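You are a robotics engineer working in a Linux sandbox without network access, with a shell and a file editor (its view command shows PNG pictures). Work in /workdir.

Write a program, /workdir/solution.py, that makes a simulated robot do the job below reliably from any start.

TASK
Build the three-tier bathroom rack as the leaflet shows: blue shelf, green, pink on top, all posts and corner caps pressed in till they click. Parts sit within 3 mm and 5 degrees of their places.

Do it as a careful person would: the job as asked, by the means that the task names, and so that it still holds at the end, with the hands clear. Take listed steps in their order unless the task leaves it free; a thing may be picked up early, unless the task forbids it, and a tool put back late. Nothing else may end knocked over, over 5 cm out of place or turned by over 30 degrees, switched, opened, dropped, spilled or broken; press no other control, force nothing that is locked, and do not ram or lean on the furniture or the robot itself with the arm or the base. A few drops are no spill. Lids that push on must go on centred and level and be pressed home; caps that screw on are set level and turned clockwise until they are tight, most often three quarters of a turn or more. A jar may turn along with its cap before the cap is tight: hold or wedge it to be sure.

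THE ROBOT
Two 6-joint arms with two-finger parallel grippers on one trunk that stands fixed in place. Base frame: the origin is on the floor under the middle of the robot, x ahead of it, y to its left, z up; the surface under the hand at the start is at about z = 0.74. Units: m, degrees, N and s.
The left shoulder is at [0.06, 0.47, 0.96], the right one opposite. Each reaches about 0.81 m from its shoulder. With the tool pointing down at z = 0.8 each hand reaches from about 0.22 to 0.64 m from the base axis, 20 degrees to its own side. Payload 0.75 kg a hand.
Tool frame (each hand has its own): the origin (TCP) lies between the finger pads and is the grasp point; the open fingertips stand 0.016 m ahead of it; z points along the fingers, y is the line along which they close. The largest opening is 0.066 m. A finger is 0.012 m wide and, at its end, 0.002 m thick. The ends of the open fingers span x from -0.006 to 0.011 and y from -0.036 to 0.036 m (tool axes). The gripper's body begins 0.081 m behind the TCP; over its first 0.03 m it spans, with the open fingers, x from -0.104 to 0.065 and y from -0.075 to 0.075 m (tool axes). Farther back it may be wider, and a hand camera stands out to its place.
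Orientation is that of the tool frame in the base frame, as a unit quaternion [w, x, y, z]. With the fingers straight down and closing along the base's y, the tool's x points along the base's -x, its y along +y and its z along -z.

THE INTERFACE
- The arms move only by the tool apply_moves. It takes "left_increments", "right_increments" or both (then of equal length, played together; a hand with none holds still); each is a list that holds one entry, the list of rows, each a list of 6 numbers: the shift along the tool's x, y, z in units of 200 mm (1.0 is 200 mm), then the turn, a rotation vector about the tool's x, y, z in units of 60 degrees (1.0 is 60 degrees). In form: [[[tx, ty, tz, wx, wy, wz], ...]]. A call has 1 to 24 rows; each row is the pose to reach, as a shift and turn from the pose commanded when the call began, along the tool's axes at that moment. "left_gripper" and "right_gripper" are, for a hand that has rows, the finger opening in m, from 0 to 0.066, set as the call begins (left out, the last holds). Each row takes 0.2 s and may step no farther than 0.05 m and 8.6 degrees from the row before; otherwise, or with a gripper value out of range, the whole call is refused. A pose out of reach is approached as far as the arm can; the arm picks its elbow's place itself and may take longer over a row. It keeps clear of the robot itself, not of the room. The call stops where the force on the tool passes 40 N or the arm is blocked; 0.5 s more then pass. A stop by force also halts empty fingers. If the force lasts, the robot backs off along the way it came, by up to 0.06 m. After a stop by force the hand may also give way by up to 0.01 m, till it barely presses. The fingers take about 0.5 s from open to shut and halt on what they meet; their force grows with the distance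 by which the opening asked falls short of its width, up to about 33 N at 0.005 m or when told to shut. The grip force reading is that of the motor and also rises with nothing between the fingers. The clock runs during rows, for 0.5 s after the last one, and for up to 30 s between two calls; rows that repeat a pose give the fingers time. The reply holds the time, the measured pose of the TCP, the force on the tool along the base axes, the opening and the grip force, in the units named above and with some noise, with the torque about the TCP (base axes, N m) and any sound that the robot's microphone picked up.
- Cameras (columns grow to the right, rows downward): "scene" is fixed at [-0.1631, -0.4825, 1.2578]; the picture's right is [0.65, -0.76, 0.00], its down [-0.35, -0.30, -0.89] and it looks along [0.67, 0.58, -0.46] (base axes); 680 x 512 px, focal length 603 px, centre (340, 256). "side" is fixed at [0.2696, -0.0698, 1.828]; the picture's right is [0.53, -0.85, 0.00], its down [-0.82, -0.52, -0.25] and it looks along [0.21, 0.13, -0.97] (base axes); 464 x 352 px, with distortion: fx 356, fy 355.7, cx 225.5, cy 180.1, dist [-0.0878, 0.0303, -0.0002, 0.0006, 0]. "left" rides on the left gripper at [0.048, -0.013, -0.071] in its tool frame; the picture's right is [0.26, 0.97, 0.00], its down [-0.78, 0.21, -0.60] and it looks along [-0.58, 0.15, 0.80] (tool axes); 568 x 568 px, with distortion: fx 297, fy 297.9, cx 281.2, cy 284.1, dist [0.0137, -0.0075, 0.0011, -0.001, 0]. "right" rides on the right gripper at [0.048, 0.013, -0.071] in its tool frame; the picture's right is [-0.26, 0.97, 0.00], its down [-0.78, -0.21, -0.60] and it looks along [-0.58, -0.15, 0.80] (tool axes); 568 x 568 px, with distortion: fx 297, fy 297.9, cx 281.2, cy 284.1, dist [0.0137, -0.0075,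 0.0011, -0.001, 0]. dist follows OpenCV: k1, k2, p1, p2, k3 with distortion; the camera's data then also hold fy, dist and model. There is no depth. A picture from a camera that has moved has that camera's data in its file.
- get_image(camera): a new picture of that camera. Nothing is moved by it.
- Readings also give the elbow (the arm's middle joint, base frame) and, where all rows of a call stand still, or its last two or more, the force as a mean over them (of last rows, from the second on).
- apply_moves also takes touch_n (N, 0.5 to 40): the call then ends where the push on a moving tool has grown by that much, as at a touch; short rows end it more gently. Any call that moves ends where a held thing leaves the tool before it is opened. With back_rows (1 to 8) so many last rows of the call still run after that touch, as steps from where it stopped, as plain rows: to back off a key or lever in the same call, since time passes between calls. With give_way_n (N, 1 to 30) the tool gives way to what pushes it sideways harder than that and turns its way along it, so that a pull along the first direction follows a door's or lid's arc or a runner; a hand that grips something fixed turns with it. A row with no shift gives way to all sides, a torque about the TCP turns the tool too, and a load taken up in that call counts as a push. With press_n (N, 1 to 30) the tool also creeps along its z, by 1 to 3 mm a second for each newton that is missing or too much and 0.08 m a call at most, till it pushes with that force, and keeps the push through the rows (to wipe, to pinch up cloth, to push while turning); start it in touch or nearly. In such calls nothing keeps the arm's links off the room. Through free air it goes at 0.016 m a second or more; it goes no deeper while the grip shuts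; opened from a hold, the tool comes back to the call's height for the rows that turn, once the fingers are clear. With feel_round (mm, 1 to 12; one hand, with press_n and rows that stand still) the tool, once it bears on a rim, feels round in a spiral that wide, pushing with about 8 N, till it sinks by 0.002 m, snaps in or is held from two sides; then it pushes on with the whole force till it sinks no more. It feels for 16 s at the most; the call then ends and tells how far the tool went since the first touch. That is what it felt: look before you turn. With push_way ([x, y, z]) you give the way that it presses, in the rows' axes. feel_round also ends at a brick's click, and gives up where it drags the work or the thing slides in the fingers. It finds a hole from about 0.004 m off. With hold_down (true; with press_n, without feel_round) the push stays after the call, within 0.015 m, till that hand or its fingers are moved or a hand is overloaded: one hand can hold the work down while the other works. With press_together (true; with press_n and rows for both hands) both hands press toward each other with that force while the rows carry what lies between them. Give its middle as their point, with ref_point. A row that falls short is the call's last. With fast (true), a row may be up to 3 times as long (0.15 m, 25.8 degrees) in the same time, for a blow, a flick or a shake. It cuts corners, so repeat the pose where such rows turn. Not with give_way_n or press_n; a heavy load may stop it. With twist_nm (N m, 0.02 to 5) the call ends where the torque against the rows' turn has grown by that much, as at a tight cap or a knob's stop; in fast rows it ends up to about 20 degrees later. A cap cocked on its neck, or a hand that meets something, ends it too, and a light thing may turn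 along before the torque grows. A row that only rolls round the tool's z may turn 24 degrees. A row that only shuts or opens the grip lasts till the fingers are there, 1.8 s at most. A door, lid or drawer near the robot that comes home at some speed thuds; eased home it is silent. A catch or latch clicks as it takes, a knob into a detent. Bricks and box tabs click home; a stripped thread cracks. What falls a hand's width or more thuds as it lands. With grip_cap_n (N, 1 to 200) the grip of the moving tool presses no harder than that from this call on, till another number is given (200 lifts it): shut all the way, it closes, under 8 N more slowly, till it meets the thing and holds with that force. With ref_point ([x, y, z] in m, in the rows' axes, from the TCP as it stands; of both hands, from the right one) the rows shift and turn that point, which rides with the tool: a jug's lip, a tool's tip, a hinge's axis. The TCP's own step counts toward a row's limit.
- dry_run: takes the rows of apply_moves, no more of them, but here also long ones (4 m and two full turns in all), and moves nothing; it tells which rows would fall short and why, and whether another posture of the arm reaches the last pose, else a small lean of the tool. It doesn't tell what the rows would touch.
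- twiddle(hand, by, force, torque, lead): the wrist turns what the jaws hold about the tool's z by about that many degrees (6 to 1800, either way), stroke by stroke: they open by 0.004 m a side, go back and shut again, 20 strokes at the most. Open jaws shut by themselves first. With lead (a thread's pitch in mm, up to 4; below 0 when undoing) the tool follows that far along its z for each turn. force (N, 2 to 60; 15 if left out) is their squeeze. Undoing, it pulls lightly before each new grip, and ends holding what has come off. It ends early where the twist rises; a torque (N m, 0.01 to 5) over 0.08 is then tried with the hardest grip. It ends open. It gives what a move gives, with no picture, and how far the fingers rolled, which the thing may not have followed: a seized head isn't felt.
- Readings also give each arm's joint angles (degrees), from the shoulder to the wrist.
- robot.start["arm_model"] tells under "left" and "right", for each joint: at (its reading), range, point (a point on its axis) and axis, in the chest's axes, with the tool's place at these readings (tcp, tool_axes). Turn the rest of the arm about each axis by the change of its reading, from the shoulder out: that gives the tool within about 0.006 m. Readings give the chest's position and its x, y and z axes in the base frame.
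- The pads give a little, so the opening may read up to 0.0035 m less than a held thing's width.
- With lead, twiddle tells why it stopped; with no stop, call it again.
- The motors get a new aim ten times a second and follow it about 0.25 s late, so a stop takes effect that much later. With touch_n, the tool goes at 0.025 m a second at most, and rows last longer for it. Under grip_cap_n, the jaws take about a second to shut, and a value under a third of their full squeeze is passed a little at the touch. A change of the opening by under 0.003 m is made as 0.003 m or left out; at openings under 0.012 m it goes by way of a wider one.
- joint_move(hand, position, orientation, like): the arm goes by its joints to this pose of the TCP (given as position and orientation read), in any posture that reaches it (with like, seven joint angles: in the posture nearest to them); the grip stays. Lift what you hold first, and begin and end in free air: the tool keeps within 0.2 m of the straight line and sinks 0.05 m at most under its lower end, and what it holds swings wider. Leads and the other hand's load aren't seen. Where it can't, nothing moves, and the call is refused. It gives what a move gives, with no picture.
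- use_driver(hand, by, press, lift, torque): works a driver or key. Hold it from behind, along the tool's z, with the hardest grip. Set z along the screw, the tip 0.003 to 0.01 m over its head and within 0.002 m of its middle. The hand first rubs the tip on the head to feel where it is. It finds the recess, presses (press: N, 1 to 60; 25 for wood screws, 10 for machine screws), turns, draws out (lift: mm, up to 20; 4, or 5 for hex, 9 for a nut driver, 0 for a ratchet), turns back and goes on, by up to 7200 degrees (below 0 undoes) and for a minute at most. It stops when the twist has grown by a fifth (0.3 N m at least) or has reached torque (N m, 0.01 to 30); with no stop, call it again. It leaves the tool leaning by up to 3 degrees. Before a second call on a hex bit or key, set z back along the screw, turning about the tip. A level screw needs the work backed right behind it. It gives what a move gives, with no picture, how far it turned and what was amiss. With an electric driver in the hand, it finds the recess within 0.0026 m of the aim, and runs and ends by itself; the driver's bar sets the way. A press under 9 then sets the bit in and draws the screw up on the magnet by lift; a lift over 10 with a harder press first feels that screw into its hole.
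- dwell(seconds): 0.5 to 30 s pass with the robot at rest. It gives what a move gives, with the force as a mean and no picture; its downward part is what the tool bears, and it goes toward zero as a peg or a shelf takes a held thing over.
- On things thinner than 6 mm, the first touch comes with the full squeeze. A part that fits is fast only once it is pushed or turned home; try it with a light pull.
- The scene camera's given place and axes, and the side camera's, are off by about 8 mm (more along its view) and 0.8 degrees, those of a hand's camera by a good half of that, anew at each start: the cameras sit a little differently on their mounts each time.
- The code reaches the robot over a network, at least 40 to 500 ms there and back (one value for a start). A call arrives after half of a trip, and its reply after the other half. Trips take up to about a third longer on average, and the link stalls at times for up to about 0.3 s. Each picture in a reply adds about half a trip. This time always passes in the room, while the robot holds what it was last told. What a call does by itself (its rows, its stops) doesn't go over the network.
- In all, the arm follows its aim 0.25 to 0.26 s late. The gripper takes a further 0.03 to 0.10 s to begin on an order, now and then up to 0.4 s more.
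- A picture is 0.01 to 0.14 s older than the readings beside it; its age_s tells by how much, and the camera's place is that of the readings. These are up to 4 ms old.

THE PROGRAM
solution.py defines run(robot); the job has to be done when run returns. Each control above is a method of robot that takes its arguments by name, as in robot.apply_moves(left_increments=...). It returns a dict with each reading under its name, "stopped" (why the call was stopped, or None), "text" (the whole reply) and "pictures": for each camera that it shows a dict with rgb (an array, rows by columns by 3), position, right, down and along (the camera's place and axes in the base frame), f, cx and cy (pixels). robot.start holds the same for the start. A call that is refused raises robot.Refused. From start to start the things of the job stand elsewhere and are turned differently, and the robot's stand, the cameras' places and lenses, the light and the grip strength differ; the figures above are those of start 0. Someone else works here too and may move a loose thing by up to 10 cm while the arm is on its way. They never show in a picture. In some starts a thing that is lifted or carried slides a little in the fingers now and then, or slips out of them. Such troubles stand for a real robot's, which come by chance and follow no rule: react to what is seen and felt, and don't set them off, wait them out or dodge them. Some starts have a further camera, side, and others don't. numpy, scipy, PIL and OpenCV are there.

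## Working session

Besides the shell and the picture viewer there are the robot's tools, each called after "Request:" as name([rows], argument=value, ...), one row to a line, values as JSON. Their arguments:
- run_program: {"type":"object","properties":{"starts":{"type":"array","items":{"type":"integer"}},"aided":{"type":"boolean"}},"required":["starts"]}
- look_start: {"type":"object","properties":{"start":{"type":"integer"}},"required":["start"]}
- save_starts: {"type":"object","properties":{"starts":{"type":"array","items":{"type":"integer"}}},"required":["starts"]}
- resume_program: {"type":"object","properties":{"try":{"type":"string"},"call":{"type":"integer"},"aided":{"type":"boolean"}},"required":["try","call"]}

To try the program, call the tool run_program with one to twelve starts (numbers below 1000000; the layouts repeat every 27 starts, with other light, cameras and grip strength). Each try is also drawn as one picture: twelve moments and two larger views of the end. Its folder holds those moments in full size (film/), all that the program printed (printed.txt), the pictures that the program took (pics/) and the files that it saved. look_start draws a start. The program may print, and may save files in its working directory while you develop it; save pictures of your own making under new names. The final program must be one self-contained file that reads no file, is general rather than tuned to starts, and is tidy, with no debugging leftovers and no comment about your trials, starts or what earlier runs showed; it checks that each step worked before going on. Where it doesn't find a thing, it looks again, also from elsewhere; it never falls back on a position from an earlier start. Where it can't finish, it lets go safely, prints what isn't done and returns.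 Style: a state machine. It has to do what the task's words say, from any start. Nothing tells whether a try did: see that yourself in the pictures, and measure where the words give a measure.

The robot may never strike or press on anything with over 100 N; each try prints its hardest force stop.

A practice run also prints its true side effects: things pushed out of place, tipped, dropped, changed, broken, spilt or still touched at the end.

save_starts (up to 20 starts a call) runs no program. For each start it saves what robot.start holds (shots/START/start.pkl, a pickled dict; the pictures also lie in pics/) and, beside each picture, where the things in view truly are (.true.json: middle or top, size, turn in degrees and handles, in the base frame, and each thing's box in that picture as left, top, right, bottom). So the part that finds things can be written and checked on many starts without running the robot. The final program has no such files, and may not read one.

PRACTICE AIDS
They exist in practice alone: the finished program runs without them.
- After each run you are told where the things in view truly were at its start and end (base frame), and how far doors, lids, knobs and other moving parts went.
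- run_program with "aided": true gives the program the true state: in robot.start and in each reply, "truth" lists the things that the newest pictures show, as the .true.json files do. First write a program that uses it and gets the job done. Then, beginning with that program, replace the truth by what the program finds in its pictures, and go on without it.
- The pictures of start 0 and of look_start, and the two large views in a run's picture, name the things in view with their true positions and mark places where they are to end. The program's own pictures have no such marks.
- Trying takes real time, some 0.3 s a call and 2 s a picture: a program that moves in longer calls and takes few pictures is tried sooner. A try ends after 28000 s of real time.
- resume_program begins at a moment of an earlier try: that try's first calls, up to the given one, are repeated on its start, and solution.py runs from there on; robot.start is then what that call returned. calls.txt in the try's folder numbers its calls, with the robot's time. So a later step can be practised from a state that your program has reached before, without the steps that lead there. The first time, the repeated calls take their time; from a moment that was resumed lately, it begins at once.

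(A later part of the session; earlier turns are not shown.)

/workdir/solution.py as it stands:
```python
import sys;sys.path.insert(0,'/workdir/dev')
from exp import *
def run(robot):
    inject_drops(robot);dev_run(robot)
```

Request:
run_program(starts=[227,228,229,230], aided=true)

```text
start 227: the program ran to its end; ended at 3237 s after 1469 calls; force stops 0; side effects: rk post7 on the floor; picture: runs/037_start227/film.png
truly, at the start (base frame, m): blue shelf middle [0.523, 0.193, 0.761], turned -152.0 degrees; green shelf middle [0.386, 0.534, 0.757], turned 178.0 degrees; pink shelf middle [0.661, 0.465, 0.757], turned -111.0 degrees; rack post middle [0.444, -0.011, 0.795], turned 77.0 degrees; rack post middle [0.432, -0.062, 0.795], turned 77.0 degrees; rack post middle [0.421, -0.112, 0.795], turned 77.0 degrees; rack post middle [0.41, -0.163, 0.795], turned 77.0 degrees; rack post middle [0.387, 0.002, 0.795], turned 77.0 degrees; rack post middle [0.376, -0.049, 0.795], turned 77.0 degrees; rack post middle [0.364, -0.1, 0.795], turned 77.0 degrees; rack post middle [0.353, -0.151, 0.795], turned 77.0 degrees; corner cap middle [0.313, 0.308, 0.751], turned -99.0 degrees; corner cap middle [0.521, -0.236, 0.751], turned -43.0 degrees; corner cap middle [0.433, -0.241, 0.751], turned -169.0 degrees; corner cap middle [0.579, 0.032, 0.751], turned 152.0 degrees; post stand middle [0.37, -0.075, 0.751], turned -103.0 degrees
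truly, at the end (base frame, m): blue shelf middle [0.437, 0.26, 0.761], turned -119.0 degrees; green shelf middle [0.437, 0.26, 0.865], turned 61.0 degrees; pink shelf middle [0.661, 0.465, 0.757], turned -111.0 degrees; rack post middle [0.339, 0.207, 0.915], turned -134.0 degrees; rack post middle [0.442, 0.149, 0.815], turned -62.0 degrees; rack post middle [0.534, 0.313, 0.815], turned 90.0 degrees; rack post middle [0.339, 0.207, 0.815], turned -73.0 degrees; rack post middle [0.431, 0.371, 0.815], turned -132.0 degrees; rack post middle [0.656, -0.009, 0.749], turned 79.0 degrees; rack post middle [0.432, 0.371, 0.915], turned 45.0 degrees; rack post middle [-1.432, -0.352, 0.009], turned -168.0 degrees; corner cap middle [0.313, 0.308, 0.751], turned -99.0 degrees; corner cap middle [0.521, -0.236, 0.751], turned -43.0 degrees; corner cap middle [0.433, -0.241, 0.751], turned -169.0 degrees; corner cap middle [0.288, 0.072, 0.751], turned 151.0 degrees; short divider middle [0.495, -0.543, 0.783], turned -92.0 degrees
[133 283s] DROP left cap [0.31 0.11 0.84]
[135 286s] decide: injected drop
[211 434s] DROP right post [ 0.27 -0.09  0.91]
[213 437s] pass_pin: injected drop
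[396 845s] DROP left post [ 0.46 -0.04  1.01]
[398 847s] seat_pin: injected drop
[613 1248s] fetch_pin: a post is not where it was
[735 1515s] fetch_pin: no post is within reach
[852 1770s] fetch_pin: no post is within reach
[978 2071s] fetch_pin: no post is within reach
[1106 2384s] fetch_pin: no post is within reach
[1227 2667s] fetch_pin: no post is within reach
[1348 2945s] fetch_pin: no post is within reach
[1467 3217s] fetch_pin: no post is within reach
[1469 3237s] Not finished: 2 of 3 shelves are in place, and 6 of 12 posts and caps are pressed in.
[1469 3237s] end: setbacks 8 detours 1 cpu 306 MB 541

start 228: the program ran to its end; ended at 3338 s after 1487 calls; force stops 0; side effects: none; picture: runs/037_start228/film.png
truly, at the start (base frame, m): blue shelf middle [0.42, 0.302, 0.761], turned 74.0 degrees; green shelf middle [0.361, 0.581, 0.757], turned -84.0 degrees; pink shelf middle [0.596, 0.658, 0.757], turned 20.0 degrees; rack post middle [0.506, 0.067, 0.795], turned 87.0 degrees; rack post middle [0.503, 0.015, 0.795], turned 87.0 degrees; rack post middle [0.5, -0.037, 0.795], turned 87.0 degrees; rack post middle [0.497, -0.089, 0.795], turned 87.0 degrees; rack post middle [0.448, 0.07, 0.795], turned 87.0 degrees; rack post middle [0.445, 0.018, 0.795], turned 87.0 degrees; rack post middle [0.442, -0.033, 0.795], turned 87.0 degrees; rack post middle [0.439, -0.085, 0.795], turned 87.0 degrees; corner cap middle [0.577, 0.361, 0.751], turned -126.0 degrees; corner cap middle [0.567, 0.27, 0.751], turned 127.0 degrees; corner cap middle [0.62, -0.068, 0.751], turned 5.0 degrees; corner cap middle [0.307, -0.051, 0.751], turned 104.0 degrees; post stand middle [0.443, -0.007, 0.751], turned -93.0 degrees
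truly, at the end (base frame, m): blue shelf middle [0.424, 0.3, 0.761], turned 73.0 degrees; green shelf middle [0.425, 0.3, 0.865], turned -107.0 degrees; pink shelf middle [0.596, 0.658, 0.757], turned 20.0 degrees; rack post middle [0.453, 0.193, 0.915], turned 114.0 degrees; rack post middle [0.397, 0.408, 0.915], turned 63.0 degrees; rack post middle [0.482, -0.053, 0.809], turned 85.0 degrees; rack post middle [0.453, 0.193, 0.815], turned -60.0 degrees; rack post middle [0.396, 0.408, 0.815], turned 114.0 degrees; rack post middle [0.509, 0.372, 0.815], turned 46.0 degrees; rack post middle [0.34, 0.228, 0.915], turned -73.0 degrees; rack post middle [0.34, 0.228, 0.815], turned -164.0 degrees; corner cap middle [0.299, 0.614, 0.751], turned -67.0 degrees; corner cap middle [0.532, 0.475, 0.751], turned 106.0 degrees; corner cap middle [0.307, -0.147, 0.751], turned -92.0 degrees; corner cap middle [0.307, -0.051, 0.751], turned 104.0 degrees; grey dish middle [0.363, -0.46, 0.751], turned -90.0 degrees
[255 570s] DROP right post [ 0.43 -0.05  0.91]
[257 572s] pass_pin: injected drop
[313 685s] DROP right post [ 0.48 -0.05  0.91]
[315 687s] pass_pin: injected drop
[607 1272s] fetch_pin: no post is within reach
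[733 1557s] fetch_pin: no post is within reach
[850 1817s] fetch_pin: no post is within reach
[964 2051s] fetch_pin: no post is within reach
[1098 2408s] fetch_pin: no post is within reach
[1229 2759s] fetch_pin: a post is not where it was
[1350 3026s] fetch_pin: no post is within reach
[1485 3332s] fetch_pin: no post is within reach
[1487 3338s] Not finished: 2 of 3 shelves are in place, and 7 of 12 posts and caps are pressed in.
[1487 3338s] end: setbacks 8 detours 3 cpu 314 MB 541

start 229: the program ran to its end; ended at 4100 s after 1756 calls; force stops 0; side effects: rk cap1 on the floor; picture: runs/037_start229/film.png
truly, at the start (base frame, m): blue shelf middle [0.481, 0.295, 0.761], turned -168.0 degrees; green shelf middle [0.359, 0.532, 0.757], turned -91.0 degrees; pink shelf middle [0.621, 0.52, 0.757], turned -8.0 degrees; rack post middle [0.457, -0.016, 0.795], turned 122.0 degrees; rack post middle [0.485, -0.06, 0.795], turned 122.0 degrees; rack post middle [0.512, -0.104, 0.795], turned 122.0 degrees; rack post middle [0.54, -0.148, 0.795], turned 122.0 degrees; rack post middle [0.408, -0.047, 0.795], turned 122.0 degrees; rack post middle [0.436, -0.091, 0.795], turned 122.0 degrees; rack post middle [0.463, -0.135, 0.795], turned 122.0 degrees; rack post middle [0.491, -0.179, 0.795], turned 122.0 degrees; corner cap middle [0.453, 0.161, 0.751], turned 24.0 degrees; corner cap middle [0.31, 0.091, 0.751], turned -160.0 degrees; corner cap middle [0.548, 0.071, 0.751], turned 89.0 degrees; corner cap middle [0.293, -0.008, 0.751], turned 60.0 degrees; post stand middle [0.449, -0.113, 0.751], turned -58.0 degrees
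truly, at the end (base frame, m): blue shelf middle [0.41, 0.316, 0.761], turned 180.0 degrees; green shelf middle [0.411, 0.316, 0.865], turned -180.0 degrees; pink shelf middle [0.621, 0.52, 0.757], turned -8.0 degrees; rack post middle [0.505, 0.375, 0.915], turned -3.0 degrees; rack post middle [0.504, 0.257, 0.815], turned -62.0 degrees; rack post middle [0.317, 0.375, 0.915], turned 30.0 degrees; rack post middle [0.316, 0.375, 0.815], turned 103.0 degrees; rack post middle [0.609, -0.034, 0.749], turned 51.0 degrees; rack post middle [0.316, 0.257, 0.815], turned 132.0 degrees; rack post middle [0.317, 0.257, 0.915], turned -53.0 degrees; rack post middle [0.504, 0.375, 0.815], turned -46.0 degrees; corner cap middle [0.453, 0.161, 0.751], turned 24.0 degrees; corner cap middle [0.358, 0.605, 0.011], turned -77.0 degrees; corner cap middle [0.497, 0.68, 0.751], turned -93.0 degrees; corner cap middle [0.278, -0.002, 0.751], turned 153.0 degrees; short divider middle [0.485, -0.545, 0.783], turned -90.0 degrees
[224 501s] DROP right post [ 0.43 -0.08  0.97]
[226 504s] pass_pin: injected drop
[283 635s] DROP right post [ 0.43 -0.11  0.98]
[285 638s] pass_pin: injected drop
[398 893s] DROP left post [0.44 0.13 1.  ]
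[400 896s] seat_pin: injected drop
[522 1141s] DROP right post [0.35 0.07 0.97]
[524 1144s] pass_pin: injected drop
[657 1465s] DROP right post [0.37 0.02 0.83]
[659 1468s] pass_pin: injected drop
[893 1967s] fetch_pin: no post is within reach
[1009 2231s] fetch_pin: no post is within reach
[1133 2554s] fetch_pin: no post is within reach
[1252 2828s] fetch_pin: no post is within reach
[1373 3131s] fetch_pin: no post is within reach
[1497 3422s] fetch_pin: no post is within reach
[1632 3788s] fetch_pin: no post is within reach
[1754 4080s] fetch_pin: no post is within reach
[1756 4100s] Not finished: 2 of 3 shelves are in place, and 7 of 12 posts and caps are pressed in.
[1756 4100s] end: setbacks 8 detours 1 cpu 346 MB 539

start 230: the program ran to its end; ended at 2712 s after 1333 calls; force stops 0; side effects: none; picture: runs/037_start230/film.png
truly, at the start (base frame, m): blue shelf middle [0.53, 0.143, 0.761], turned 177.0 degrees; green shelf middle [0.392, 0.425, 0.757], turned -77.0 degrees; pink shelf middle [0.65, 0.49, 0.757], turned 94.0 degrees; rack post middle [0.661, -0.182, 0.795], turned 69.0 degrees; rack post middle [0.643, -0.231, 0.795], turned 69.0 degrees; rack post middle [0.625, -0.28, 0.795], turned 69.0 degrees; rack post middle [0.607, -0.329, 0.795], turned 69.0 degrees; rack post middle [0.607, -0.162, 0.795], turned 69.0 degrees; rack post middle [0.589, -0.211, 0.795], turned 69.0 degrees; rack post middle [0.571, -0.26, 0.795], turned 69.0 degrees; rack post middle [0.552, -0.308, 0.795], turned 69.0 degrees; corner cap middle [0.319, -0.086, 0.751], turned 16.0 degrees; corner cap middle [0.479, 0.015, 0.751], turned 23.0 degrees; corner cap middle [0.49, -0.193, 0.751], turned -27.0 degrees; corner cap middle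 [0.43, -0.33, 0.751], turned -21.0 degrees; grey dish middle [0.363, -0.66, 0.751], turned -90.0 degrees
truly, at the end (base frame, m): blue shelf middle [0.379, 0.194, 0.761], turned -169.0 degrees; green shelf middle [0.378, 0.194, 0.865], turned -169.0 degrees; pink shelf middle [0.378, 0.194, 0.965], turned 11.0 degrees; rack post middle [0.482, 0.154, 0.915], turned -121.0 degrees; rack post middle [0.46, 0.27, 0.915], turned 32.0 degrees; rack post middle [0.482, 0.154, 0.815], turned -72.0 degrees; rack post middle [0.276, 0.235, 0.815], turned 77.0 degrees; rack post middle [0.275, 0.235, 0.915], turned 76.0 degrees; rack post middle [0.297, 0.119, 0.915], turned 61.0 degrees; rack post middle [0.297, 0.119, 0.815], turned 150.0 degrees; rack post middle [0.46, 0.27, 0.815], turned 93.0 degrees; corner cap middle [0.481, 0.154, 0.984], turned -9.0 degrees; corner cap middle [0.297, 0.119, 0.984], turned 51.0 degrees; corner cap middle [0.275, 0.235, 0.984], turned -72.0 degrees; corner cap middle [0.459, 0.27, 0.984], turned 145.0 degrees; short divider middle [0.485, -0.645, 0.783], turned -90.0 degrees
[355 702s] DROP left post [ 0.42 -0.    1.  ]
[357 705s] seat_pin: injected drop
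[495 972s] DROP right post [0.43 0.06 0.94]
[497 975s] pass_pin: injected drop
[581 1153s] DROP right post [ 0.41 -0.08  0.99]
[583 1155s] pass_pin: injected drop
[635 1264s] DROP right post [ 0.29 -0.11  0.8 ]
[637 1267s] pass_pin: injected drop
[686 1366s] DROP right post [ 0.29 -0.08  0.8 ]
[688 1368s] pass_pin: injected drop
[899 1786s] DROP left cap [ 0.35 -0.02  1.14]
[901 1789s] seat_pin: injected drop
[975 1954s] DROP right cap [0.43 0.02 0.98]
[977 1957s] pass_pin: injected drop
[1111 2219s] DROP right cap [0.27 0.01 0.78]
[1113 2222s] pass_pin: injected drop
[1333 2712s] The rack is built.
[1333 2712s] end: setbacks 0 detours 3 cpu 183 MB 537
```

```bash
cd /workdir/runs/037_start229; grep -n 'rest \|known\|lying cap.* 0\.[6-9][0-9]* [0-9]$\|!!\|pick . cap\|shut on cap\|place ' log.txt | cut -c1-250 | head -48
```

```text
19:    lying cap [0.45 0.17 0.75] 0.82 0.96 3
20:    lying cap [0.55 0.08 0.75] 0.8 0.96 3
21:    lying cap [0.31 0.09 0.75] 0.79 0.88 2
22:    lying cap [ 0.29 -0.01  0.75] 0.76 0.86 3
23:  known [('cap', [0.448, 0.166, 0.751]), ('cap', [0.545, 0.076, 0.751]), ('cap', [0.305, 0.092, 0.751]), ('cap', [0.289, -0.005, 0.751])] missing 0 0
25:   place blue [0.4  0.32] 0.0 0
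26:== clear_place #100 t 242 tiers 1 seated 0 clicked 0 loose 12
36:  [4 #118] pick l cap share 0.63 hits 68 moved(tool) [ 0.56 -0.24 -1.35] [-0.43  0.05  0.49] in tool [ 5.06  0.01 61.14]
37:  shut on cap 31.6 of 32.0 [-1.12  0.11  0.24]
38:   rest [(np.float64(1.2), array([0.48, 0.68])), (np.float64(1.3), array([0.48, 0.69]))]
40:    lying cap [0.48 0.68 0.75] 0.88 0.98 3
101:!! DROP right post [ 0.43 -0.08  0.97]
103:!! pass_pin: injected drop
125:    lying cap [0.49 0.69 0.75] 0.84 0.88 3
126:    lying cap [ 0.29 -0.01  0.75] 0.83 0.89 3
127:    lying cap [0.31 0.09 0.75] 0.83 0.89 3
128:    lying cap [0.45 0.17 0.75] 0.72 0.88 3
129:  known [('post', [0.563, 0.004, 0.75]), ('cap', [0.486, 0.685, 0.751]), ('cap', [0.291, -0.006, 0.752]), ('cap', [0.306, 0.092, 0.751]), ('cap', [0.448, 0.165, 0.752])] missing 0 0
141:!! DROP right post [ 0.43 -0.11  0.98]
143:!! pass_pin: injected drop
166:    lying cap [0.45 0.16 0.75] 0.86 0.88 3
167:    lying cap [0.31 0.09 0.75] 0.85 0.91 3
168:    lying cap [0.49 0.68 0.75] 0.83 0.81 3
169:    lying cap [ 0.29 -0.01  0.75] 0.79 0.93 3
170:  known [('post', [0.321, -0.416, 0.75]), ('post', [0.562, 0.005, 0.749]), ('cap', [0.449, 0.165, 0.751]), ('cap', [0.306, 0.093, 0.751]), ('cap', [0.486, 0.685, 0.751]), ('cap', [0.289, -0.006, 0.751])] missing 0 0
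219:!! DROP left post [0.44 0.13 1.  ]
221:!! seat_pin: injected drop
245:    lying cap [0.31 0.09 0.75] 0.83 0.91 3
246:    lying cap [0.49 0.69 0.75] 0.83 0.82 3
247:    lying cap [0.45 0.17 0.75] 0.8 0.96 3
248:    lying cap [ 0.29 -0.01  0.75] 0.79 0.92 3
249:  known [('post', [0.321, -0.416, 0.749]), ('post', [0.604, -0.028, 0.749]), ('post', [0.526, 0.032, 0.749]), ('cap', [0.306, 0.092, 0.751]), ('cap', [0.486, 0.685, 0.751]), ('cap', [0.448, 0.165, 0.751]), ('cap', [0.29, -0.007, 0.751])] missing 
307:!! DROP right post [0.35 0.07 0.97]
310:!! pass_pin: injected drop
336:    lying cap [0.49 0.68 0.75] 0.85 0.93 3
337:    lying cap [0.45 0.17 0.75] 0.79 0.86 3
338:    lying cap [0.27 0.   0.75] 0.74 0.83 3
362:    lying cap [0.49 0.68 0.75] 0.82 0.96 3
363:    lying cap [0.45 0.17 0.75] 0.79 0.88 3
364:    lying cap [0.27 0.   0.75] 0.75 0.89 3
388:    lying cap [0.49 0.69 0.75] 0.83 0.98 3
389:    lying cap [0.45 0.17 0.75] 0.79 0.87 3
390:    lying cap [0.27 0.   0.75] 0.75 0.89 3
392:  known [('post', [0.321, -0.416, 0.749]), ('post', [0.526, 0.032, 0.749]), ('post', [0.312, -0.013, 0.75]), ('post', [0.605, -0.028, 0.749]), ('cap', [0.486, 0.685, 0.751]), ('cap', [0.449, 0.166, 0.751]), ('cap', [0.273, 0.001, 0.752])] missing
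404:!! DROP right post [0.37 0.02 0.83]
405:!! pass_pin: injected drop
430:    lying cap [0.45 0.16 0.75] 0.82 0.89 3
431:    lying cap [0.49 0.69 0.75] 0.8 0.79 2
```

View /workdir/runs/037_start229/film.png

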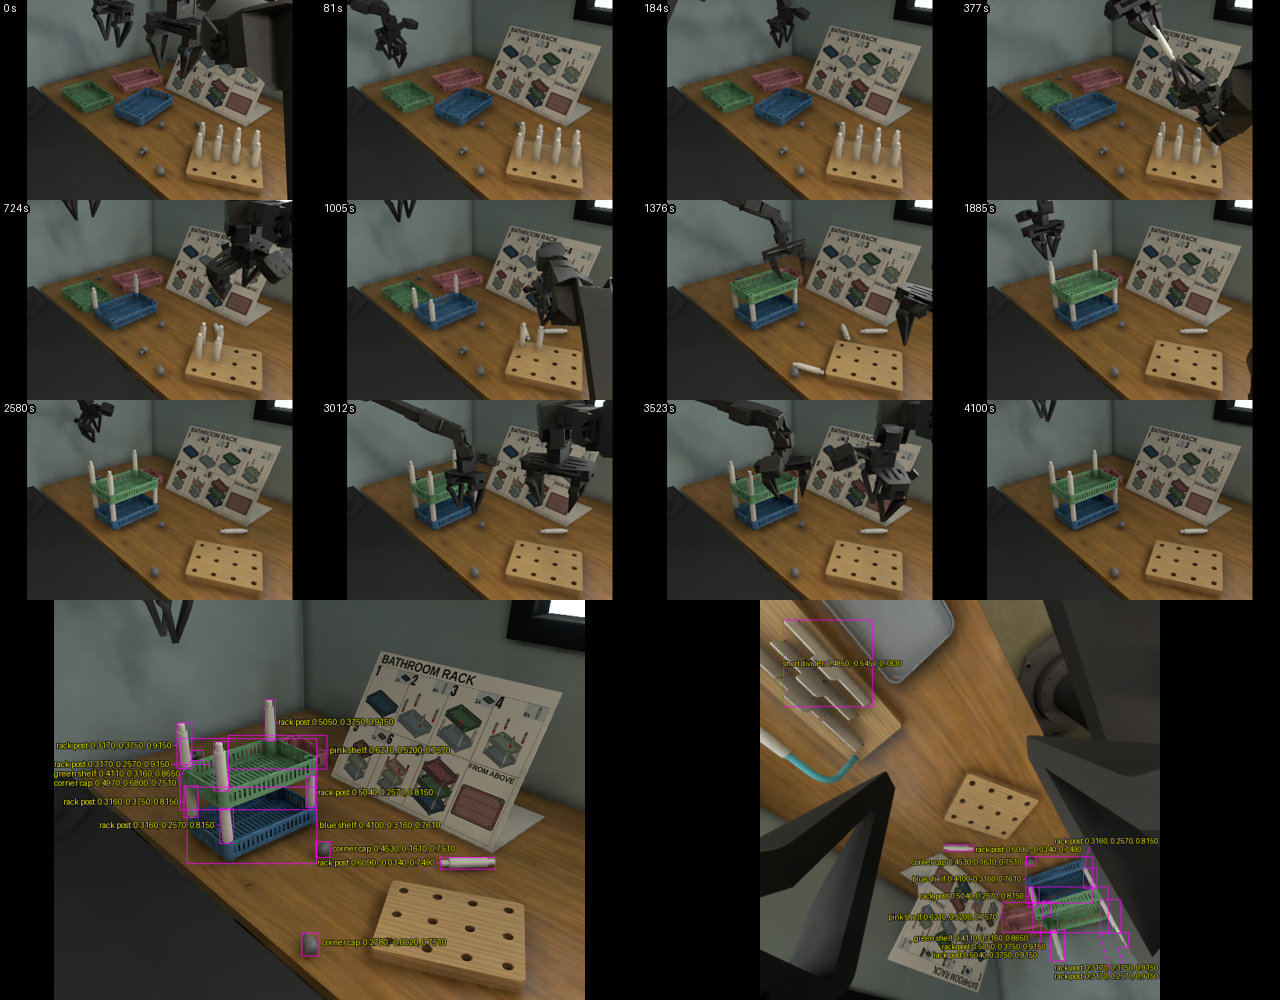

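```bash
cd /workdir/dev; python build.py /workdir/solution.py; wc -l src/*.py; cmp /workdir/solution.py fallback_036.py && echo same
```

```text
unused local reach hull_marks
unused local reach measure
2558 lines
samewc: 'src/*.py': No such file or directory
```

```bash
cd /workdir/dev; cat src/90_job.py
```

```text
cat: src/90_job.py: No such file or directory
```

```bash
cd /workdir; ls; ls dev | head -50; wc -l src/*.py
```

```text
dev
pics
runs
shots
solution.py
src
start0
v
__pycache__
base0.py
base1.py
build.py
colstat.py
crop.py
dev_solution.py
ed.py
errfit.py
errfit2.py
exp.py
fallback_036.py
fing.py
fing2.py
fitshelf.py
kin0.py
lay.py
lib.py
meas.py
mkscenes.py
mont.py
stats.py
summ.py
t_24.py
t_cal.py
t_cal2.py
t_cam.py
t_capv.py
t_dbg.py
t_far.py
t_grey.py
t_grips.py
t_hand.py
t_hue.py
t_hyst.py
t_hyst2.py
t_layers.py
t_leaf.py
t_look.py
t_map.py
t_mock.py
t_ortho.py
t_pin.py
t_plan.py
t_site.py
t_slide.py
t_stock.py
t_tmp.py
t_wb.py
t_wb2.py
    19 src/00_header.py
   100 src/10_geometry.py
    92 src/20_parts.py
   360 src/30_vision.py
    85 src/40_chain.py
    41 src/45_hand.py
   217 src/50_arm.py
    65 src/55_calibration.py
   176 src/60_space.py
   110 src/65_grips.py
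    83 src/70_scene.py
   133 src/72_chart.py
   451 src/75_hands.py
   224 src/80_eyes.py
   223 src/85_plans.py
   206 src/90_job.py
  2585 total
```

```bash
cd /workdir; cat src/90_job.py
```

```text
# ------------------------------------------------------- the state machine

MOST_STEPS = 500
MOST_SETBACKS = 7       # in a row, with nothing added to the rack
MOST_DETOURS = 16       # caps moved or swept
MOST_PRESSES = 3        # on a pin that is down but gives no click


class Job:
    """Each state does one step and returns the next state."""

    def __init__(self, robot):
        self.hands = Hands(robot)
        self.scene, self.left, self.right = self.hands.scene, self.hands.left, self.hands.right
        self.eyes, self.planner = Eyes(self.hands), Planner(self.hands)
        self.setbacks = self.detours = 0
        self.shelf_move = None      # a shelf that is to be moved, and its place
        self.presses = Counter()    # by tier and corner

    def run(self, state):
        for _ in range(MOST_STEPS):
            progress = self.scene.tiers + len(self.scene.clicked)
            try:
                STATE(self, state)
                state = state()
            except Trouble as trouble:
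                print(f'{state.__name__}: {trouble}')
                self.count_setbacks(self.setbacks + 1)
                state = self.recover
            if state is None:
                return
            if self.scene.tiers + len(self.scene.clicked) > progress:
                self.count_setbacks(0)
            if self.setbacks > MOST_SETBACKS:
                break
        self.give_up()

    def count_setbacks(self, count):
        self.setbacks = count
        for arm in (self.left, self.right):
            arm.whim = self.hands.random.normal(0, 0.15 * np.clip(count - 1, 0, 3), 6)

    @property
    def tier(self):
        """The tier that is getting its pins."""
        return self.scene.tiers - 1

    @property
    def all_clicks_heard(self):
        return self.left.clicks + self.right.clicks >= len(self.scene.seated)

    def corners_not_in(self, done):
        return [corner for corner in range(len(HOLES)) if (self.tier, corner) not in done]

    # Finding out

    def calibrate(self):
        self.hands.park(self.right)
        self.eyes.find_shelves()
        self.eyes.calibrate()
        return self.survey

    def survey(self):
        self.eyes.survey()
        return self.choose_site

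    def choose_site(self):
        self.shelf_move = self.planner.choose_site() if self.scene.tiers == 1 else None
        return self.decide if self.shelf_move is None else self.clear_place

    def decide(self):
        self.planner.site = self.scene.shelves['blue']
        if self.hands.holder is not None:
            return self.sweep if self.hands.holder.load.what is POST else self.pass_pin
        if self.corners_not_in(self.scene.clicked) != self.corners_not_in(self.scene.seated):
            return self.press_pin
        if self.detours < MOST_DETOURS and self.move_pin(self.planner.pin_to_move()):
            return self.decide
        if self.corners_not_in(self.scene.seated):
            return self.fetch_pin
        return self.check_tier

    # Making room

    def move_pin(self, way, *reserved):
        """Put an awkward pin in a better place. False if there is none to move."""
        if way is None:
            return False
        self.detours += 1
        self.hands.pick_pin(*way)
        arm = self.hands.holder
        self.eyes.find_again(arm, self.hands.set_pin_down(arm, self.planner.resting_place(arm, *reserved)))
        return True

    def clear_place(self):
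        if self.left.load is not None:
            self.hands.hand_over(self.left)
        blocking = self.planner.in_the_way(self.shelf_move[1])
        if not blocking:
            return self.move_shelf
        if self.right.load is not None:
            self.put_away(self.right)
            return self.survey
        if not self.move_pin(self.planner.pin_to_move(blocking), self.shelf_move[1]):
            raise Trouble('the place for a shelf cannot be cleared')
        return self.clear_place

    def move_shelf(self):
        colour, place = self.shelf_move
        self.hands.pick_shelf(colour, place)
        self.hands.set_shelf_down(place)
        return self.choose_site

    def sweep(self):
        """Use the held post as a broom on the caps that lie out of reach."""
        arm = self.hands.holder
        for cap in self.planner.stranded_caps():
            stroke = self.planner.stroke(cap, arm, arm.load)
            if stroke is not None and self.detours < MOST_DETOURS:
                self.detours += 1
                self.hands.sweep(cap, arm, *stroke)
                self.eyes.find_again(arm, cap)
                return self.sweep
        return self.pass_pin

    # Building

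    def fetch_pin(self):
        kind = TIER_PINS[self.tier]
        broom = self.planner.broom() if kind is POST and self.detours < MOST_DETOURS else None
        way = broom or self.planner.next_pin(kind, self.planner.direct_ways)
        if way is not None:
            self.hands.pick_pin(*way)
        elif not self.move_pin(self.planner.next_pin(kind, self.planner.any_ways)):
            raise Trouble(f'no {kind.name} is within reach')
        return self.decide

    def pass_pin(self):
        holder = self.hands.holder
        if holder is self.left and holder.load.in_line:
            return self.seat_pin
        self.hands.hand_over(holder)
        return self.pass_pin

    def seat_pin(self):
        self.hands.seat_pin(self.tier, self.corners_not_in(self.scene.seated)[0])
        return self.decide

    def press_pin(self):
        seat = min(self.scene.seated - self.scene.clicked, key=lambda seat: self.presses[seat])
        if self.all_clicks_heard or self.presses[seat] >= MOST_PRESSES:
            self.scene.clicked.add(seat)
        else:
            self.hands.press_home(*seat)
            self.presses[seat] += 1
        return self.decide

    def check_tier(self):
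        """If a click is missing, press the tier's other pins too, and with them those below."""
        seats = {(self.tier, corner) for corner in range(len(HOLES)) if self.presses[self.tier, corner] < MOST_PRESSES}
        if seats and not self.all_clicks_heard:
            self.scene.clicked -= seats
            return self.decide
        return self.add_shelf if self.scene.tiers < len(COLOURS) else self.inspect

    def add_shelf(self):
        self.hands.pick_shelf(COLOURS[self.scene.tiers], self.scene.tier_pose(self.scene.tiers))
        self.hands.seat_shelf()
        return self.decide

    def inspect(self):
        self.eyes.inspect()
        for arm in (self.left, self.right):
            self.hands.park(arm)
        print('The rack is built.' if self.all_clicks_heard else 'The rack stands, but not every click was heard.')

    # When something is amiss

    def recover(self):
        for arm in sorted((self.left, self.right), key=lambda arm: arm.load is not None):
            self.hands.get_clear(arm)
        holder = self.hands.holder
        if holder is not None and (holder.load.rough or holder.load.what in COLOURS):
            self.put_away(holder)
        return self.survey if self.right.calibrated else self.calibrate

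    def give_up(self):
        for arm, step in product((self.left, self.right), (self.hands.get_clear, self.put_away, self.hands.park)):
            try:
                step(arm)
            except Trouble as trouble:
                print(f'give_up: {trouble}')
        scene = self.scene
        print(f'Not finished: {scene.tiers} of {len(COLOURS)} shelves are in place, and {len(scene.clicked)} '
              f'of {len(HOLES) * len(TIER_PINS)} posts and caps are pressed in.')

    def put_away(self, arm):
        if arm.load is not None and arm.load.what in COLOURS:
            self.hands.set_shelf_down(arm.load.rest)
        elif arm.load is not None:
            self.hands.set_pin_down(arm, self.planner.resting_place(arm))


def run(robot):
    job = Job(robot)
    job.run(job.calibrate)
```

```bash
cd /workdir; cat src/85_plans.py src/65_grips.py
```

```text
# ---------------------------------------------------------------- planning

EASY, FAIR = 3.2, 4.4       # grips that cost more than this are avoided, and more than that not tried
RACK_REACH = 0.52           # how far from its shoulder the left hand can press a cap into the top shelf


def flat_gap(T, half, cloud):
    """How far a cloud keeps off a rectangle, seen from above."""
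    P = carry(inverse(T), cloud[:, :3])[:, :2]
    return (np.linalg.norm(np.maximum(np.abs(P) - half, 0), axis=1) - cloud[:, 3]).min(initial=1)


def pin_gap(place, pin):
    return flat_gap(place, SHELF_HALF, pin_cloud(pin.kind, pin.pose))


def rack_cloud(site, tiers=len(COLOURS)):
    """The rack with so many shelves, and the pins in them."""
    shelves = [shifted(site, tier * TIER * Z) for tier in range(tiers)]
    return np.vstack([shelf_cloud(T) for T in shelves] + [
        pin_cloud(kind, T @ pose(None, hole)) for kind, T in zip(TIER_PINS, shelves) for hole in HOLES])


def reach(arm, points):
    """How far out from the shoulder these points lie."""
    return np.linalg.norm((points - arm.chain.shoulder)[..., :2], axis=-1)


class Planner:
    """Chooses where to build, which part to take next, and how to get at awkward caps."""

    def __init__(self, hands):
        self.hands, self.scene = hands, hands.scene
        self.left, self.right = hands.left, hands.right
        self.random = hands.random
        self.site = None

    # The place for the rack

    def in_the_way(self, place):
        return [pin for pin in self.scene.pins if pin_gap(place, pin) < 0.02]

    def places(self, colour, farthest, others):
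        """Places on the table to which a shelf can be moved, the roomiest and nearest first.

        No corner is farther from the left shoulder than given; loose pins may have to be cleared away.
        """
        scene, here, options = self.scene, self.scene.shelves[colour], []
        clouds = (np.vstack(scene.fixtures()), 0.02), (np.vstack(others), 0.008)
        for x, y, yaw in product(np.arange(scene.front + 0.085, 0.66, 0.015), np.arange(-0.1, scene.wall - 0.08, 0.015),
                                 np.arange(18) * np.pi / 18):
            place = flat_pose(x, y, here[2, 3], yaw)
            corners = carry(place, HOLES)
            radii = reach(self.left, corners)
            spare = np.array([farthest - radii.max(), radii.min() - 0.2, corners[:, 0].min() - scene.front - 0.022])
            if spare.min() < 0:
                continue
            rooms = np.array([flat_gap(place, SHELF_HALF, cloud) - least for cloud, least in clouds])
            if rooms.min() > 0:
                crowd = sum(np.exp(min(0.025 - pin_gap(place, pin), 0) / 0.03) for pin in scene.pins)
                options.append((np.exp(-spare / 0.02).sum() + 2 * np.exp(-rooms / 0.02).sum() + 1.5 * crowd
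                                + 2 * norm(place[:3, 3] - here[:3, 3]), place))
        for _, place in sorted(options, key=lambda option: option[0])[:120:2]:
            blocking = self.in_the_way(place)
            beside = scene.obstacles(colour, *blocking)
            if self.hands.shelf_grip(here, place, beside, scene.fixtures() + others) is not None and all(
                    self.best_way(pin, self.any_ways(pin))[0] < FAIR for pin in blocking):
                LOG_('   place', colour, place[:2, 3], heading(place[:3, 0]) / DEG, len(blocking))
                yield place

    def can_build(self, site, shelves):
        """Whether the left hand reaches every corner there, and can bring the other shelves from these poses."""
        hands, fixtures = self.hands, self.scene.fixtures()
        for (tier, kind), hole in product(enumerate(TIER_PINS), HOLES):
            if hands.pose_over(shifted(site, tier * TIER * Z), hole, READY_GRIPS[kind][0].grasp, fixtures) is None:
                return False
        for tier, colour in enumerate(COLOURS):
            if tier and colour in shelves:
                later = [shelf_cloud(T) for other, T in shelves.items() if COLOURS.index(other) > tier]
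                here, place = fixtures + later + [rack_cloud(site, tier)], shifted(site, tier * TIER * Z)
                if hands.shelf_grip(shelves[colour], place, here, fixtures) is None:
                    return False
        return True

    def find_site(self, shelves):
        others = [shelf_cloud(T) for T in shelves.values()]
        return next((site for site in self.places('blue', RACK_REACH, others) if self.can_build(site, shelves)), None)

    def choose_site(self):
        """Settle where the rack is to stand. Gives the shelf to move next and its place, or None."""
        here, shelves = self.scene.shelves['blue'], {colour: self.scene.shelves[colour] for colour in COLOURS[1:]}
        self.site = here
        if self.can_build(here, shelves):
            return None
        self.site = self.find_site(shelves)
        if self.site is not None:
            return 'blue', self.site
        for colour in shelves:
            staying = {other: T for other, T in shelves.items() if other != colour}
            self.site = self.find_site(staying)
            if self.site is not None:
                site = shelf_cloud(self.site) + [0, 0, 0, 0.01]
                for place in self.places(colour, 0.7, [site] + [shelf_cloud(T) for T in (here, *staying.values())]):
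                    if self.can_build(self.site, {**staying, colour: place}):
                        return colour, place
        self.site = here
        raise Trouble('there is no place to build the rack')

    # Getting hold of pins

    def direct_ways(self, pin):
        """The arms and grips from which a pin can be passed on and fitted, with a cost for each."""
        if pin.kind is CAP:
            return [(self.right, PEG_GRIPS, 0), (self.left, HEAD_GRIPS, 0.5)]
        if pin.upright:
            return [(self.right, STAND_GRIPS, 0), (self.left, READY_GRIPS[POST], -0.5), (self.left, STAND_GRIPS, 1.5)]
        return [(self.right, LYING_POST_GRIPS, 0), (self.left, LYING_POST_GRIPS, 0.5)]

    def any_ways(self, pin):
        if pin.kind is POST:
            return self.direct_ways(pin)
        return [(arm, ROUGH_GRIPS, 0) for arm in (self.right, self.left)]

    def best_way(self, pin, ways, obstacles=None):
        """Cost, pin, arm and grips of the best of these ways."""
        obstacles = self.scene.obstacles(pin) if obstacles is None else obstacles
        return min(((best_grip(arm, obstacles, pin.pose, grips)[0] + extra, pin, arm, grips)
                    for arm, grips, extra in ways), key=lambda way: way[0])

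    def cost_at_the_end(self, pin, ways):
        """What taking a cap will cost once the whole rack stands."""
        return self.best_way(pin, ways, self.scene.fixtures() + [rack_cloud(self.site)])[0]

    def next_pin(self, kind, ways):
        """The pin of this kind that is easiest to take, with the arm and grips; or None."""
        options = [self.best_way(pin, ways(pin)) for pin in self.scene.loose(kind)]
        cost, *way = min(options, key=lambda way: way[0], default=(np.inf,))
        return way if cost < np.inf else None

    def pin_to_move(self, blocking=()):
        """A pin that is in the rack's way or will be hard to get at, and can be moved now; or None."""
        for pin in [*blocking, *self.scene.loose(CAP)]:
            if pin in blocking or self.cost_at_the_end(pin, self.direct_ways(pin)) > EASY:
                cost, *way = self.best_way(pin, self.any_ways(pin))
                if cost < FAIR:
                    return way
        return None

    def resting_place(self, arm, *reserved):
        """A free place for the held pin, from which it can best be taken again."""
        scene, load = self.scene, arm.load
        around = scene.obstacles() + [shelf_cloud(T) for T in (self.site, *reserved)]
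        cloud, space, options = np.vstack(around), Space(arm, scene.obstacles(), arm.opening + 0.012), []
        rest = pose(aimed(0, 60 * DEG * (load.what is POST))) @ load.grasp if load.rest is None else load.rest
        for _ in range(6000):
            x, y, yaw = self.random.uniform((scene.front + 0.045, scene.border + 0.08, 0), (0.68, scene.wall, 360))
            pin = Pin(load.what, pose(about_z(yaw * DEG) @ rest[:3, :3], (x, y, 0)))
            pin.pose[2, 3] = TABLE - np.vstack(pin.pieces)[:, 2].min()
            tool = pin.pose @ inverse(load.grasp)
            way = [arm.solve(T) for T in (tool, shifted(tool, 0.03 * Z), backed(tool, 0.045))]
            if any(q is None for q in way):
                continue
            room = flat_gap(pose(None, pin.middle), 0, cloud) - (pin.kind.top + PEG) / 2
            if room > 0.015 and min(space.clearance(q, 0.02) for q in way) > 0:
                far = min(reach(self.right, pin.middle), reach(self.left, pin.middle) + 0.06)
                options.append((strain(arm, way[0]) + 2 * np.exp(-room / 0.025) + np.exp((far - 0.62) / 0.04), pin))
        options = [(cost + min(self.cost_at_the_end(pin, self.direct_ways(pin)), 6), pin)
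                   for cost, pin in sorted(options, key=lambda option: option[0])[:16]]
        if not options:
            raise Trouble(f'there is no place to put the {load.what.name} down')
        LOG_('   rest', [(round(c, 1), p.pose[:2, 3]) for c, p in sorted(options, key=lambda option: option[0])[:2]])
        return min(options, key=lambda option: option[0])[1].pose

    # Caps that lie too far out

    def stranded_caps(self):
        """The caps that no hand can take, now or later."""
        return [cap for cap in self.scene.loose(CAP) if self.farness(cap.middle) > 0.64
                and self.best_way(cap, self.any_ways(cap))[0] > FAIR
                and self.cost_at_the_end(cap, self.direct_ways(cap)[:1] + self.any_ways(cap)) > FAIR]

    def farness(self, point):
        """How hard a point is to reach; the growing rack gets into the left arm's way."""
        return min(reach(self.right, point), reach(self.left, point) + 0.02 * self.scene.tiers)

    def stroke(self, cap, arm, load, *without):
        """The tool's first and last pose for sweeping a cap nearer with the side of a held post; or None."""
        obstacles, options = self.scene.obstacles(cap, *without), []
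        cloud, space = np.vstack(obstacles), Space(arm, obstacles, 2 * POST.radius, load)
        for _ in range(5000):
            swerve, dip, spin = self.random.uniform((-60, 8, -35), (60, 24, 35)) * DEG
            azimuth, length = arm.azimuth(cap.middle) + swerve, self.random.uniform(0.04, 0.13)
            along, way = level(azimuth), level(azimuth + self.random.choice((-1, 1)) * np.pi / 2)
            goal = cap.middle + length * way
            if self.farness(goal) > self.farness(cap.middle) - 0.03:
                continue
            axes = frame_along(np.tan(dip) * Z - along, -Z) @ about_z(spin - heading(load.grasp[2]))
            post = pose(axes, cap.middle + 0.014 * along - 0.034 * way)
            post[2, 3] += TABLE + 2 * MM - np.vstack(Pin(POST, post).pieces)[:, 2].min()
            first = post @ inverse(load.grasp)
            last = shifted(first, (length + 0.016) * way)
            path = [arm.solve(shifted(T, lift * Z)) for T in (first, last) for lift in (0, 0.04)]
            if any(q is None for q in path) or np.ptp(path, axis=0).max() > 50 * DEG:
                continue
            rooms = [flat_gap(pose(None, point), 0, cloud) for point in beads(cap.middle, goal, 0.02)[1:]]
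            if min(rooms) > 0.018 and min(space.clearance(q, 0.02) for q in path + [np.mean(path[::2], 0)]) > 4 * MM:
                cost = 30 * max(self.farness(goal), 0.63) + 2 * np.exp(-rooms[-1] / 0.03) + 3 * dip
                options.append((cost + strain(arm, path[0]), first, last))
        LOG_('   strokes', arm.side, len(options), cap.middle, [(round(c, 1), gap(b, a)[:2]) for c, a, b in sorted(options, key=lambda option: option[0])[:1]])
        return min(options, key=lambda option: option[0])[1:] if options else None

    def broom(self):
        """A post with which a stranded cap can be swept nearer, with the arm and grips; or None."""
        for cap, arm in product(self.stranded_caps(), (self.right, self.left)):
            way = self.next_pin(POST, lambda post: [(arm, BROOM_GRIPS if post.upright else LYING_POST_GRIPS, 0)])
            if way is not None:
                post, _, grips = way
                _, grip = best_grip(arm, self.scene.obstacles(post), post.pose, grips)
                if self.stroke(cap, arm, Load(POST, grip.grasp), post) is not None:
                    return way
        return None


# ------------------------------------------------------------------- grips

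STANDOFF = 0.055        # a hand takes its last look from this far back


@dataclass
class Grip:
    """One way to hold a part."""
    grasp: np.ndarray       # the part's pose in the tool
    width: float
    opening: float
    cost: float
    slew: float = None      # for a rough grip, how far the part turns as the fingers shut


def backed(T, distance):
    return shifted(T, -distance * T[:3, 2])


def grasp_at(axes, point, depth):
    """A part's pose in a tool with these axes, whose fingertips pass this point of it by depth."""
    return inverse(pose(axes, point - axes @ (PAD, 0, FINGERTIP - depth)))


def top_grips(kind, leans=(0,), peg=False):
    """Grips from a pin's end: of its top, or of a cap's peg."""
    height, depth, width = ((-9.5 * MM, 5.5 * MM, 12 * MM) if peg else (8 * MM, 5.5 * MM, 22 * MM) if kind is CAP
                            else (55 * MM, 11 * MM, 18 * MM))
    return [Grip(grasp_at(aimed(spin * DEG, lean * DEG + np.pi * peg, roll), height * Z, depth),
                 width, width + 16 * MM, (lean / 25) ** 2)
            for lean in leans for spin in range(0, 360, 15) for roll in (0, np.pi)[:1 + bool(lean)]]


def side_grips(kind, height, width, play=14 * MM, skews=None):
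    """Grips of a lying pin, whose x points down. Skews turn the hand from square to it, for rough grips.

    The other hand gets at the free end only if that doesn't point back toward this one.
    """
    grips, free_end = [], 0 if skews else np.sign((kind.top - PEG) / 2 - height)
    for askew, spin, lean, roll in product(skews or (0,), range(-24, 25, 8), range(-54, 55, 6), (0, np.pi)):
        opening = width + play - abs(spin) / 6 * MM
        axes = turn(X * askew * DEG) @ aimed(spin * DEG, (90 + lean) * DEG, roll)
        corner = 4.8 * MM * abs(axes[0, 0]) + (opening / 2 + 2 * MM) * abs(axes[0, 1])
        depth = min((kind.radius - 1.0 * MM - corner) / axes[0, 2], kind.radius - 2.5 * MM)
        if depth > 3.5 * MM and lean * free_end >= 0:
            slew = wrapped(askew, 90)
            cost = (spin / 20) ** 2 + ((lean - 10 * free_end) / 30) ** 2 + (slew / 20) ** 2
            grips.append(Grip(grasp_at(axes, height * Z, depth), width, opening, cost, skews and slew * DEG))
    return grips


PEG_GRIPS = side_grips(CAP, -10.5 * MM, 12 * MM)
HEAD_GRIPS = side_grips(CAP, 7 * MM, 22 * MM, 12 * MM)
ROUGH_GRIPS = (side_grips(CAP, 6 * MM, 23 * MM, 10 * MM, (0, -12, 12, -24, 24, -36, 36))
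               + side_grips(CAP, 2 * MM, 32 * MM, 10 * MM, (90, 78, 102, 66, 114)))
LYING_POST_GRIPS = side_grips(POST, 20 * MM, 18 * MM) + side_grips(POST, 46 * MM, 18 * MM)


def wall_grips():
    """Grips of a shelf by one of its walls."""
    grips = []
    for side, slip, lean, roll in product(range(4), (0, -0.02, 0.02, -0.04, 0.04), (0, -12, 12, -24, 24), (0, np.pi)):
        outward, along = level(side * np.pi / 2), level((side + 1) * np.pi / 2)
        point = outward * (SHELF_HALF[side % 2] - SHELF_WALL / 2) + along * slip - 0.012 * Z
        if side % 2 or abs(slip) < 0.03:
            grips.append(Grip(grasp_at(aimed(heading(along), lean * DEG, roll), point, 0.012), SHELF_WALL, 0.024,
                              0.4 * (1 - side % 2) + (slip / 0.025) ** 2 + (lean / 15) ** 2))
    return grips


WALL_GRIPS = wall_grips()
STAND_GRIPS = top_grips(POST, (0, 9, 18, 27, 36, 45))
BROOM_GRIPS = top_grips(POST, (40,))        # a slanting hand holds the post nearly level
READY_GRIPS = {kind: top_grips(kind) for kind in (POST, CAP)}       # those in which a pin can be fitted


def strain(arm, q):
    """A cost for a posture near the joints' limits, or far from where the arm is."""
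    room = np.minimum(q - arm.chain.low, arm.chain.high - q)
    return (0.5 * np.exp(-room / (5 * DEG)).sum() + 0.06 * np.abs(q - arm.q).sum() + 0.1 * q[3] ** 2
            + arm.whim @ np.sin(1.5 * q))


def best_grip(arm, obstacles, part, grips, further=lambda grip: 0.0):
    """The best of these grips that the arm can reach for a part at this pose, with its cost.

    further gives what it costs to go on with a grip, or None if that can't be done.
    """
    options = []
    for grip in grips:
        tool = part @ inverse(grip.grasp)
        q = arm.solve(tool)
        if q is not None:
            options.append((grip.cost + strain(arm, q), grip, tool, q))
    best, spaces = (np.inf, None), {}
    for cost, grip, tool, q in sorted(options, key=lambda option: option[0]):
        if cost >= best[0]:
            break
        way = [q] + [arm.solve(backed(tool, back)) for back in (0.015, STANDOFF)]
        if any(q is None for q in way) or np.abs(np.diff(way, axis=0)).max() > 50 * DEG:
            continue
        if grip.opening not in spaces:
            spaces[grip.opening] = Space(arm, obstacles, grip.opening)
        room = min(spaces[grip.opening].clearance(q, low_work=0.02) for q in way)
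        extra = further(grip) if room > 0 else None
        if extra is not None:
            best = min(best, (cost + extra + 3 * np.exp(-room / (4 * MM)), grip), key=lambda option: option[0])
    return best
```

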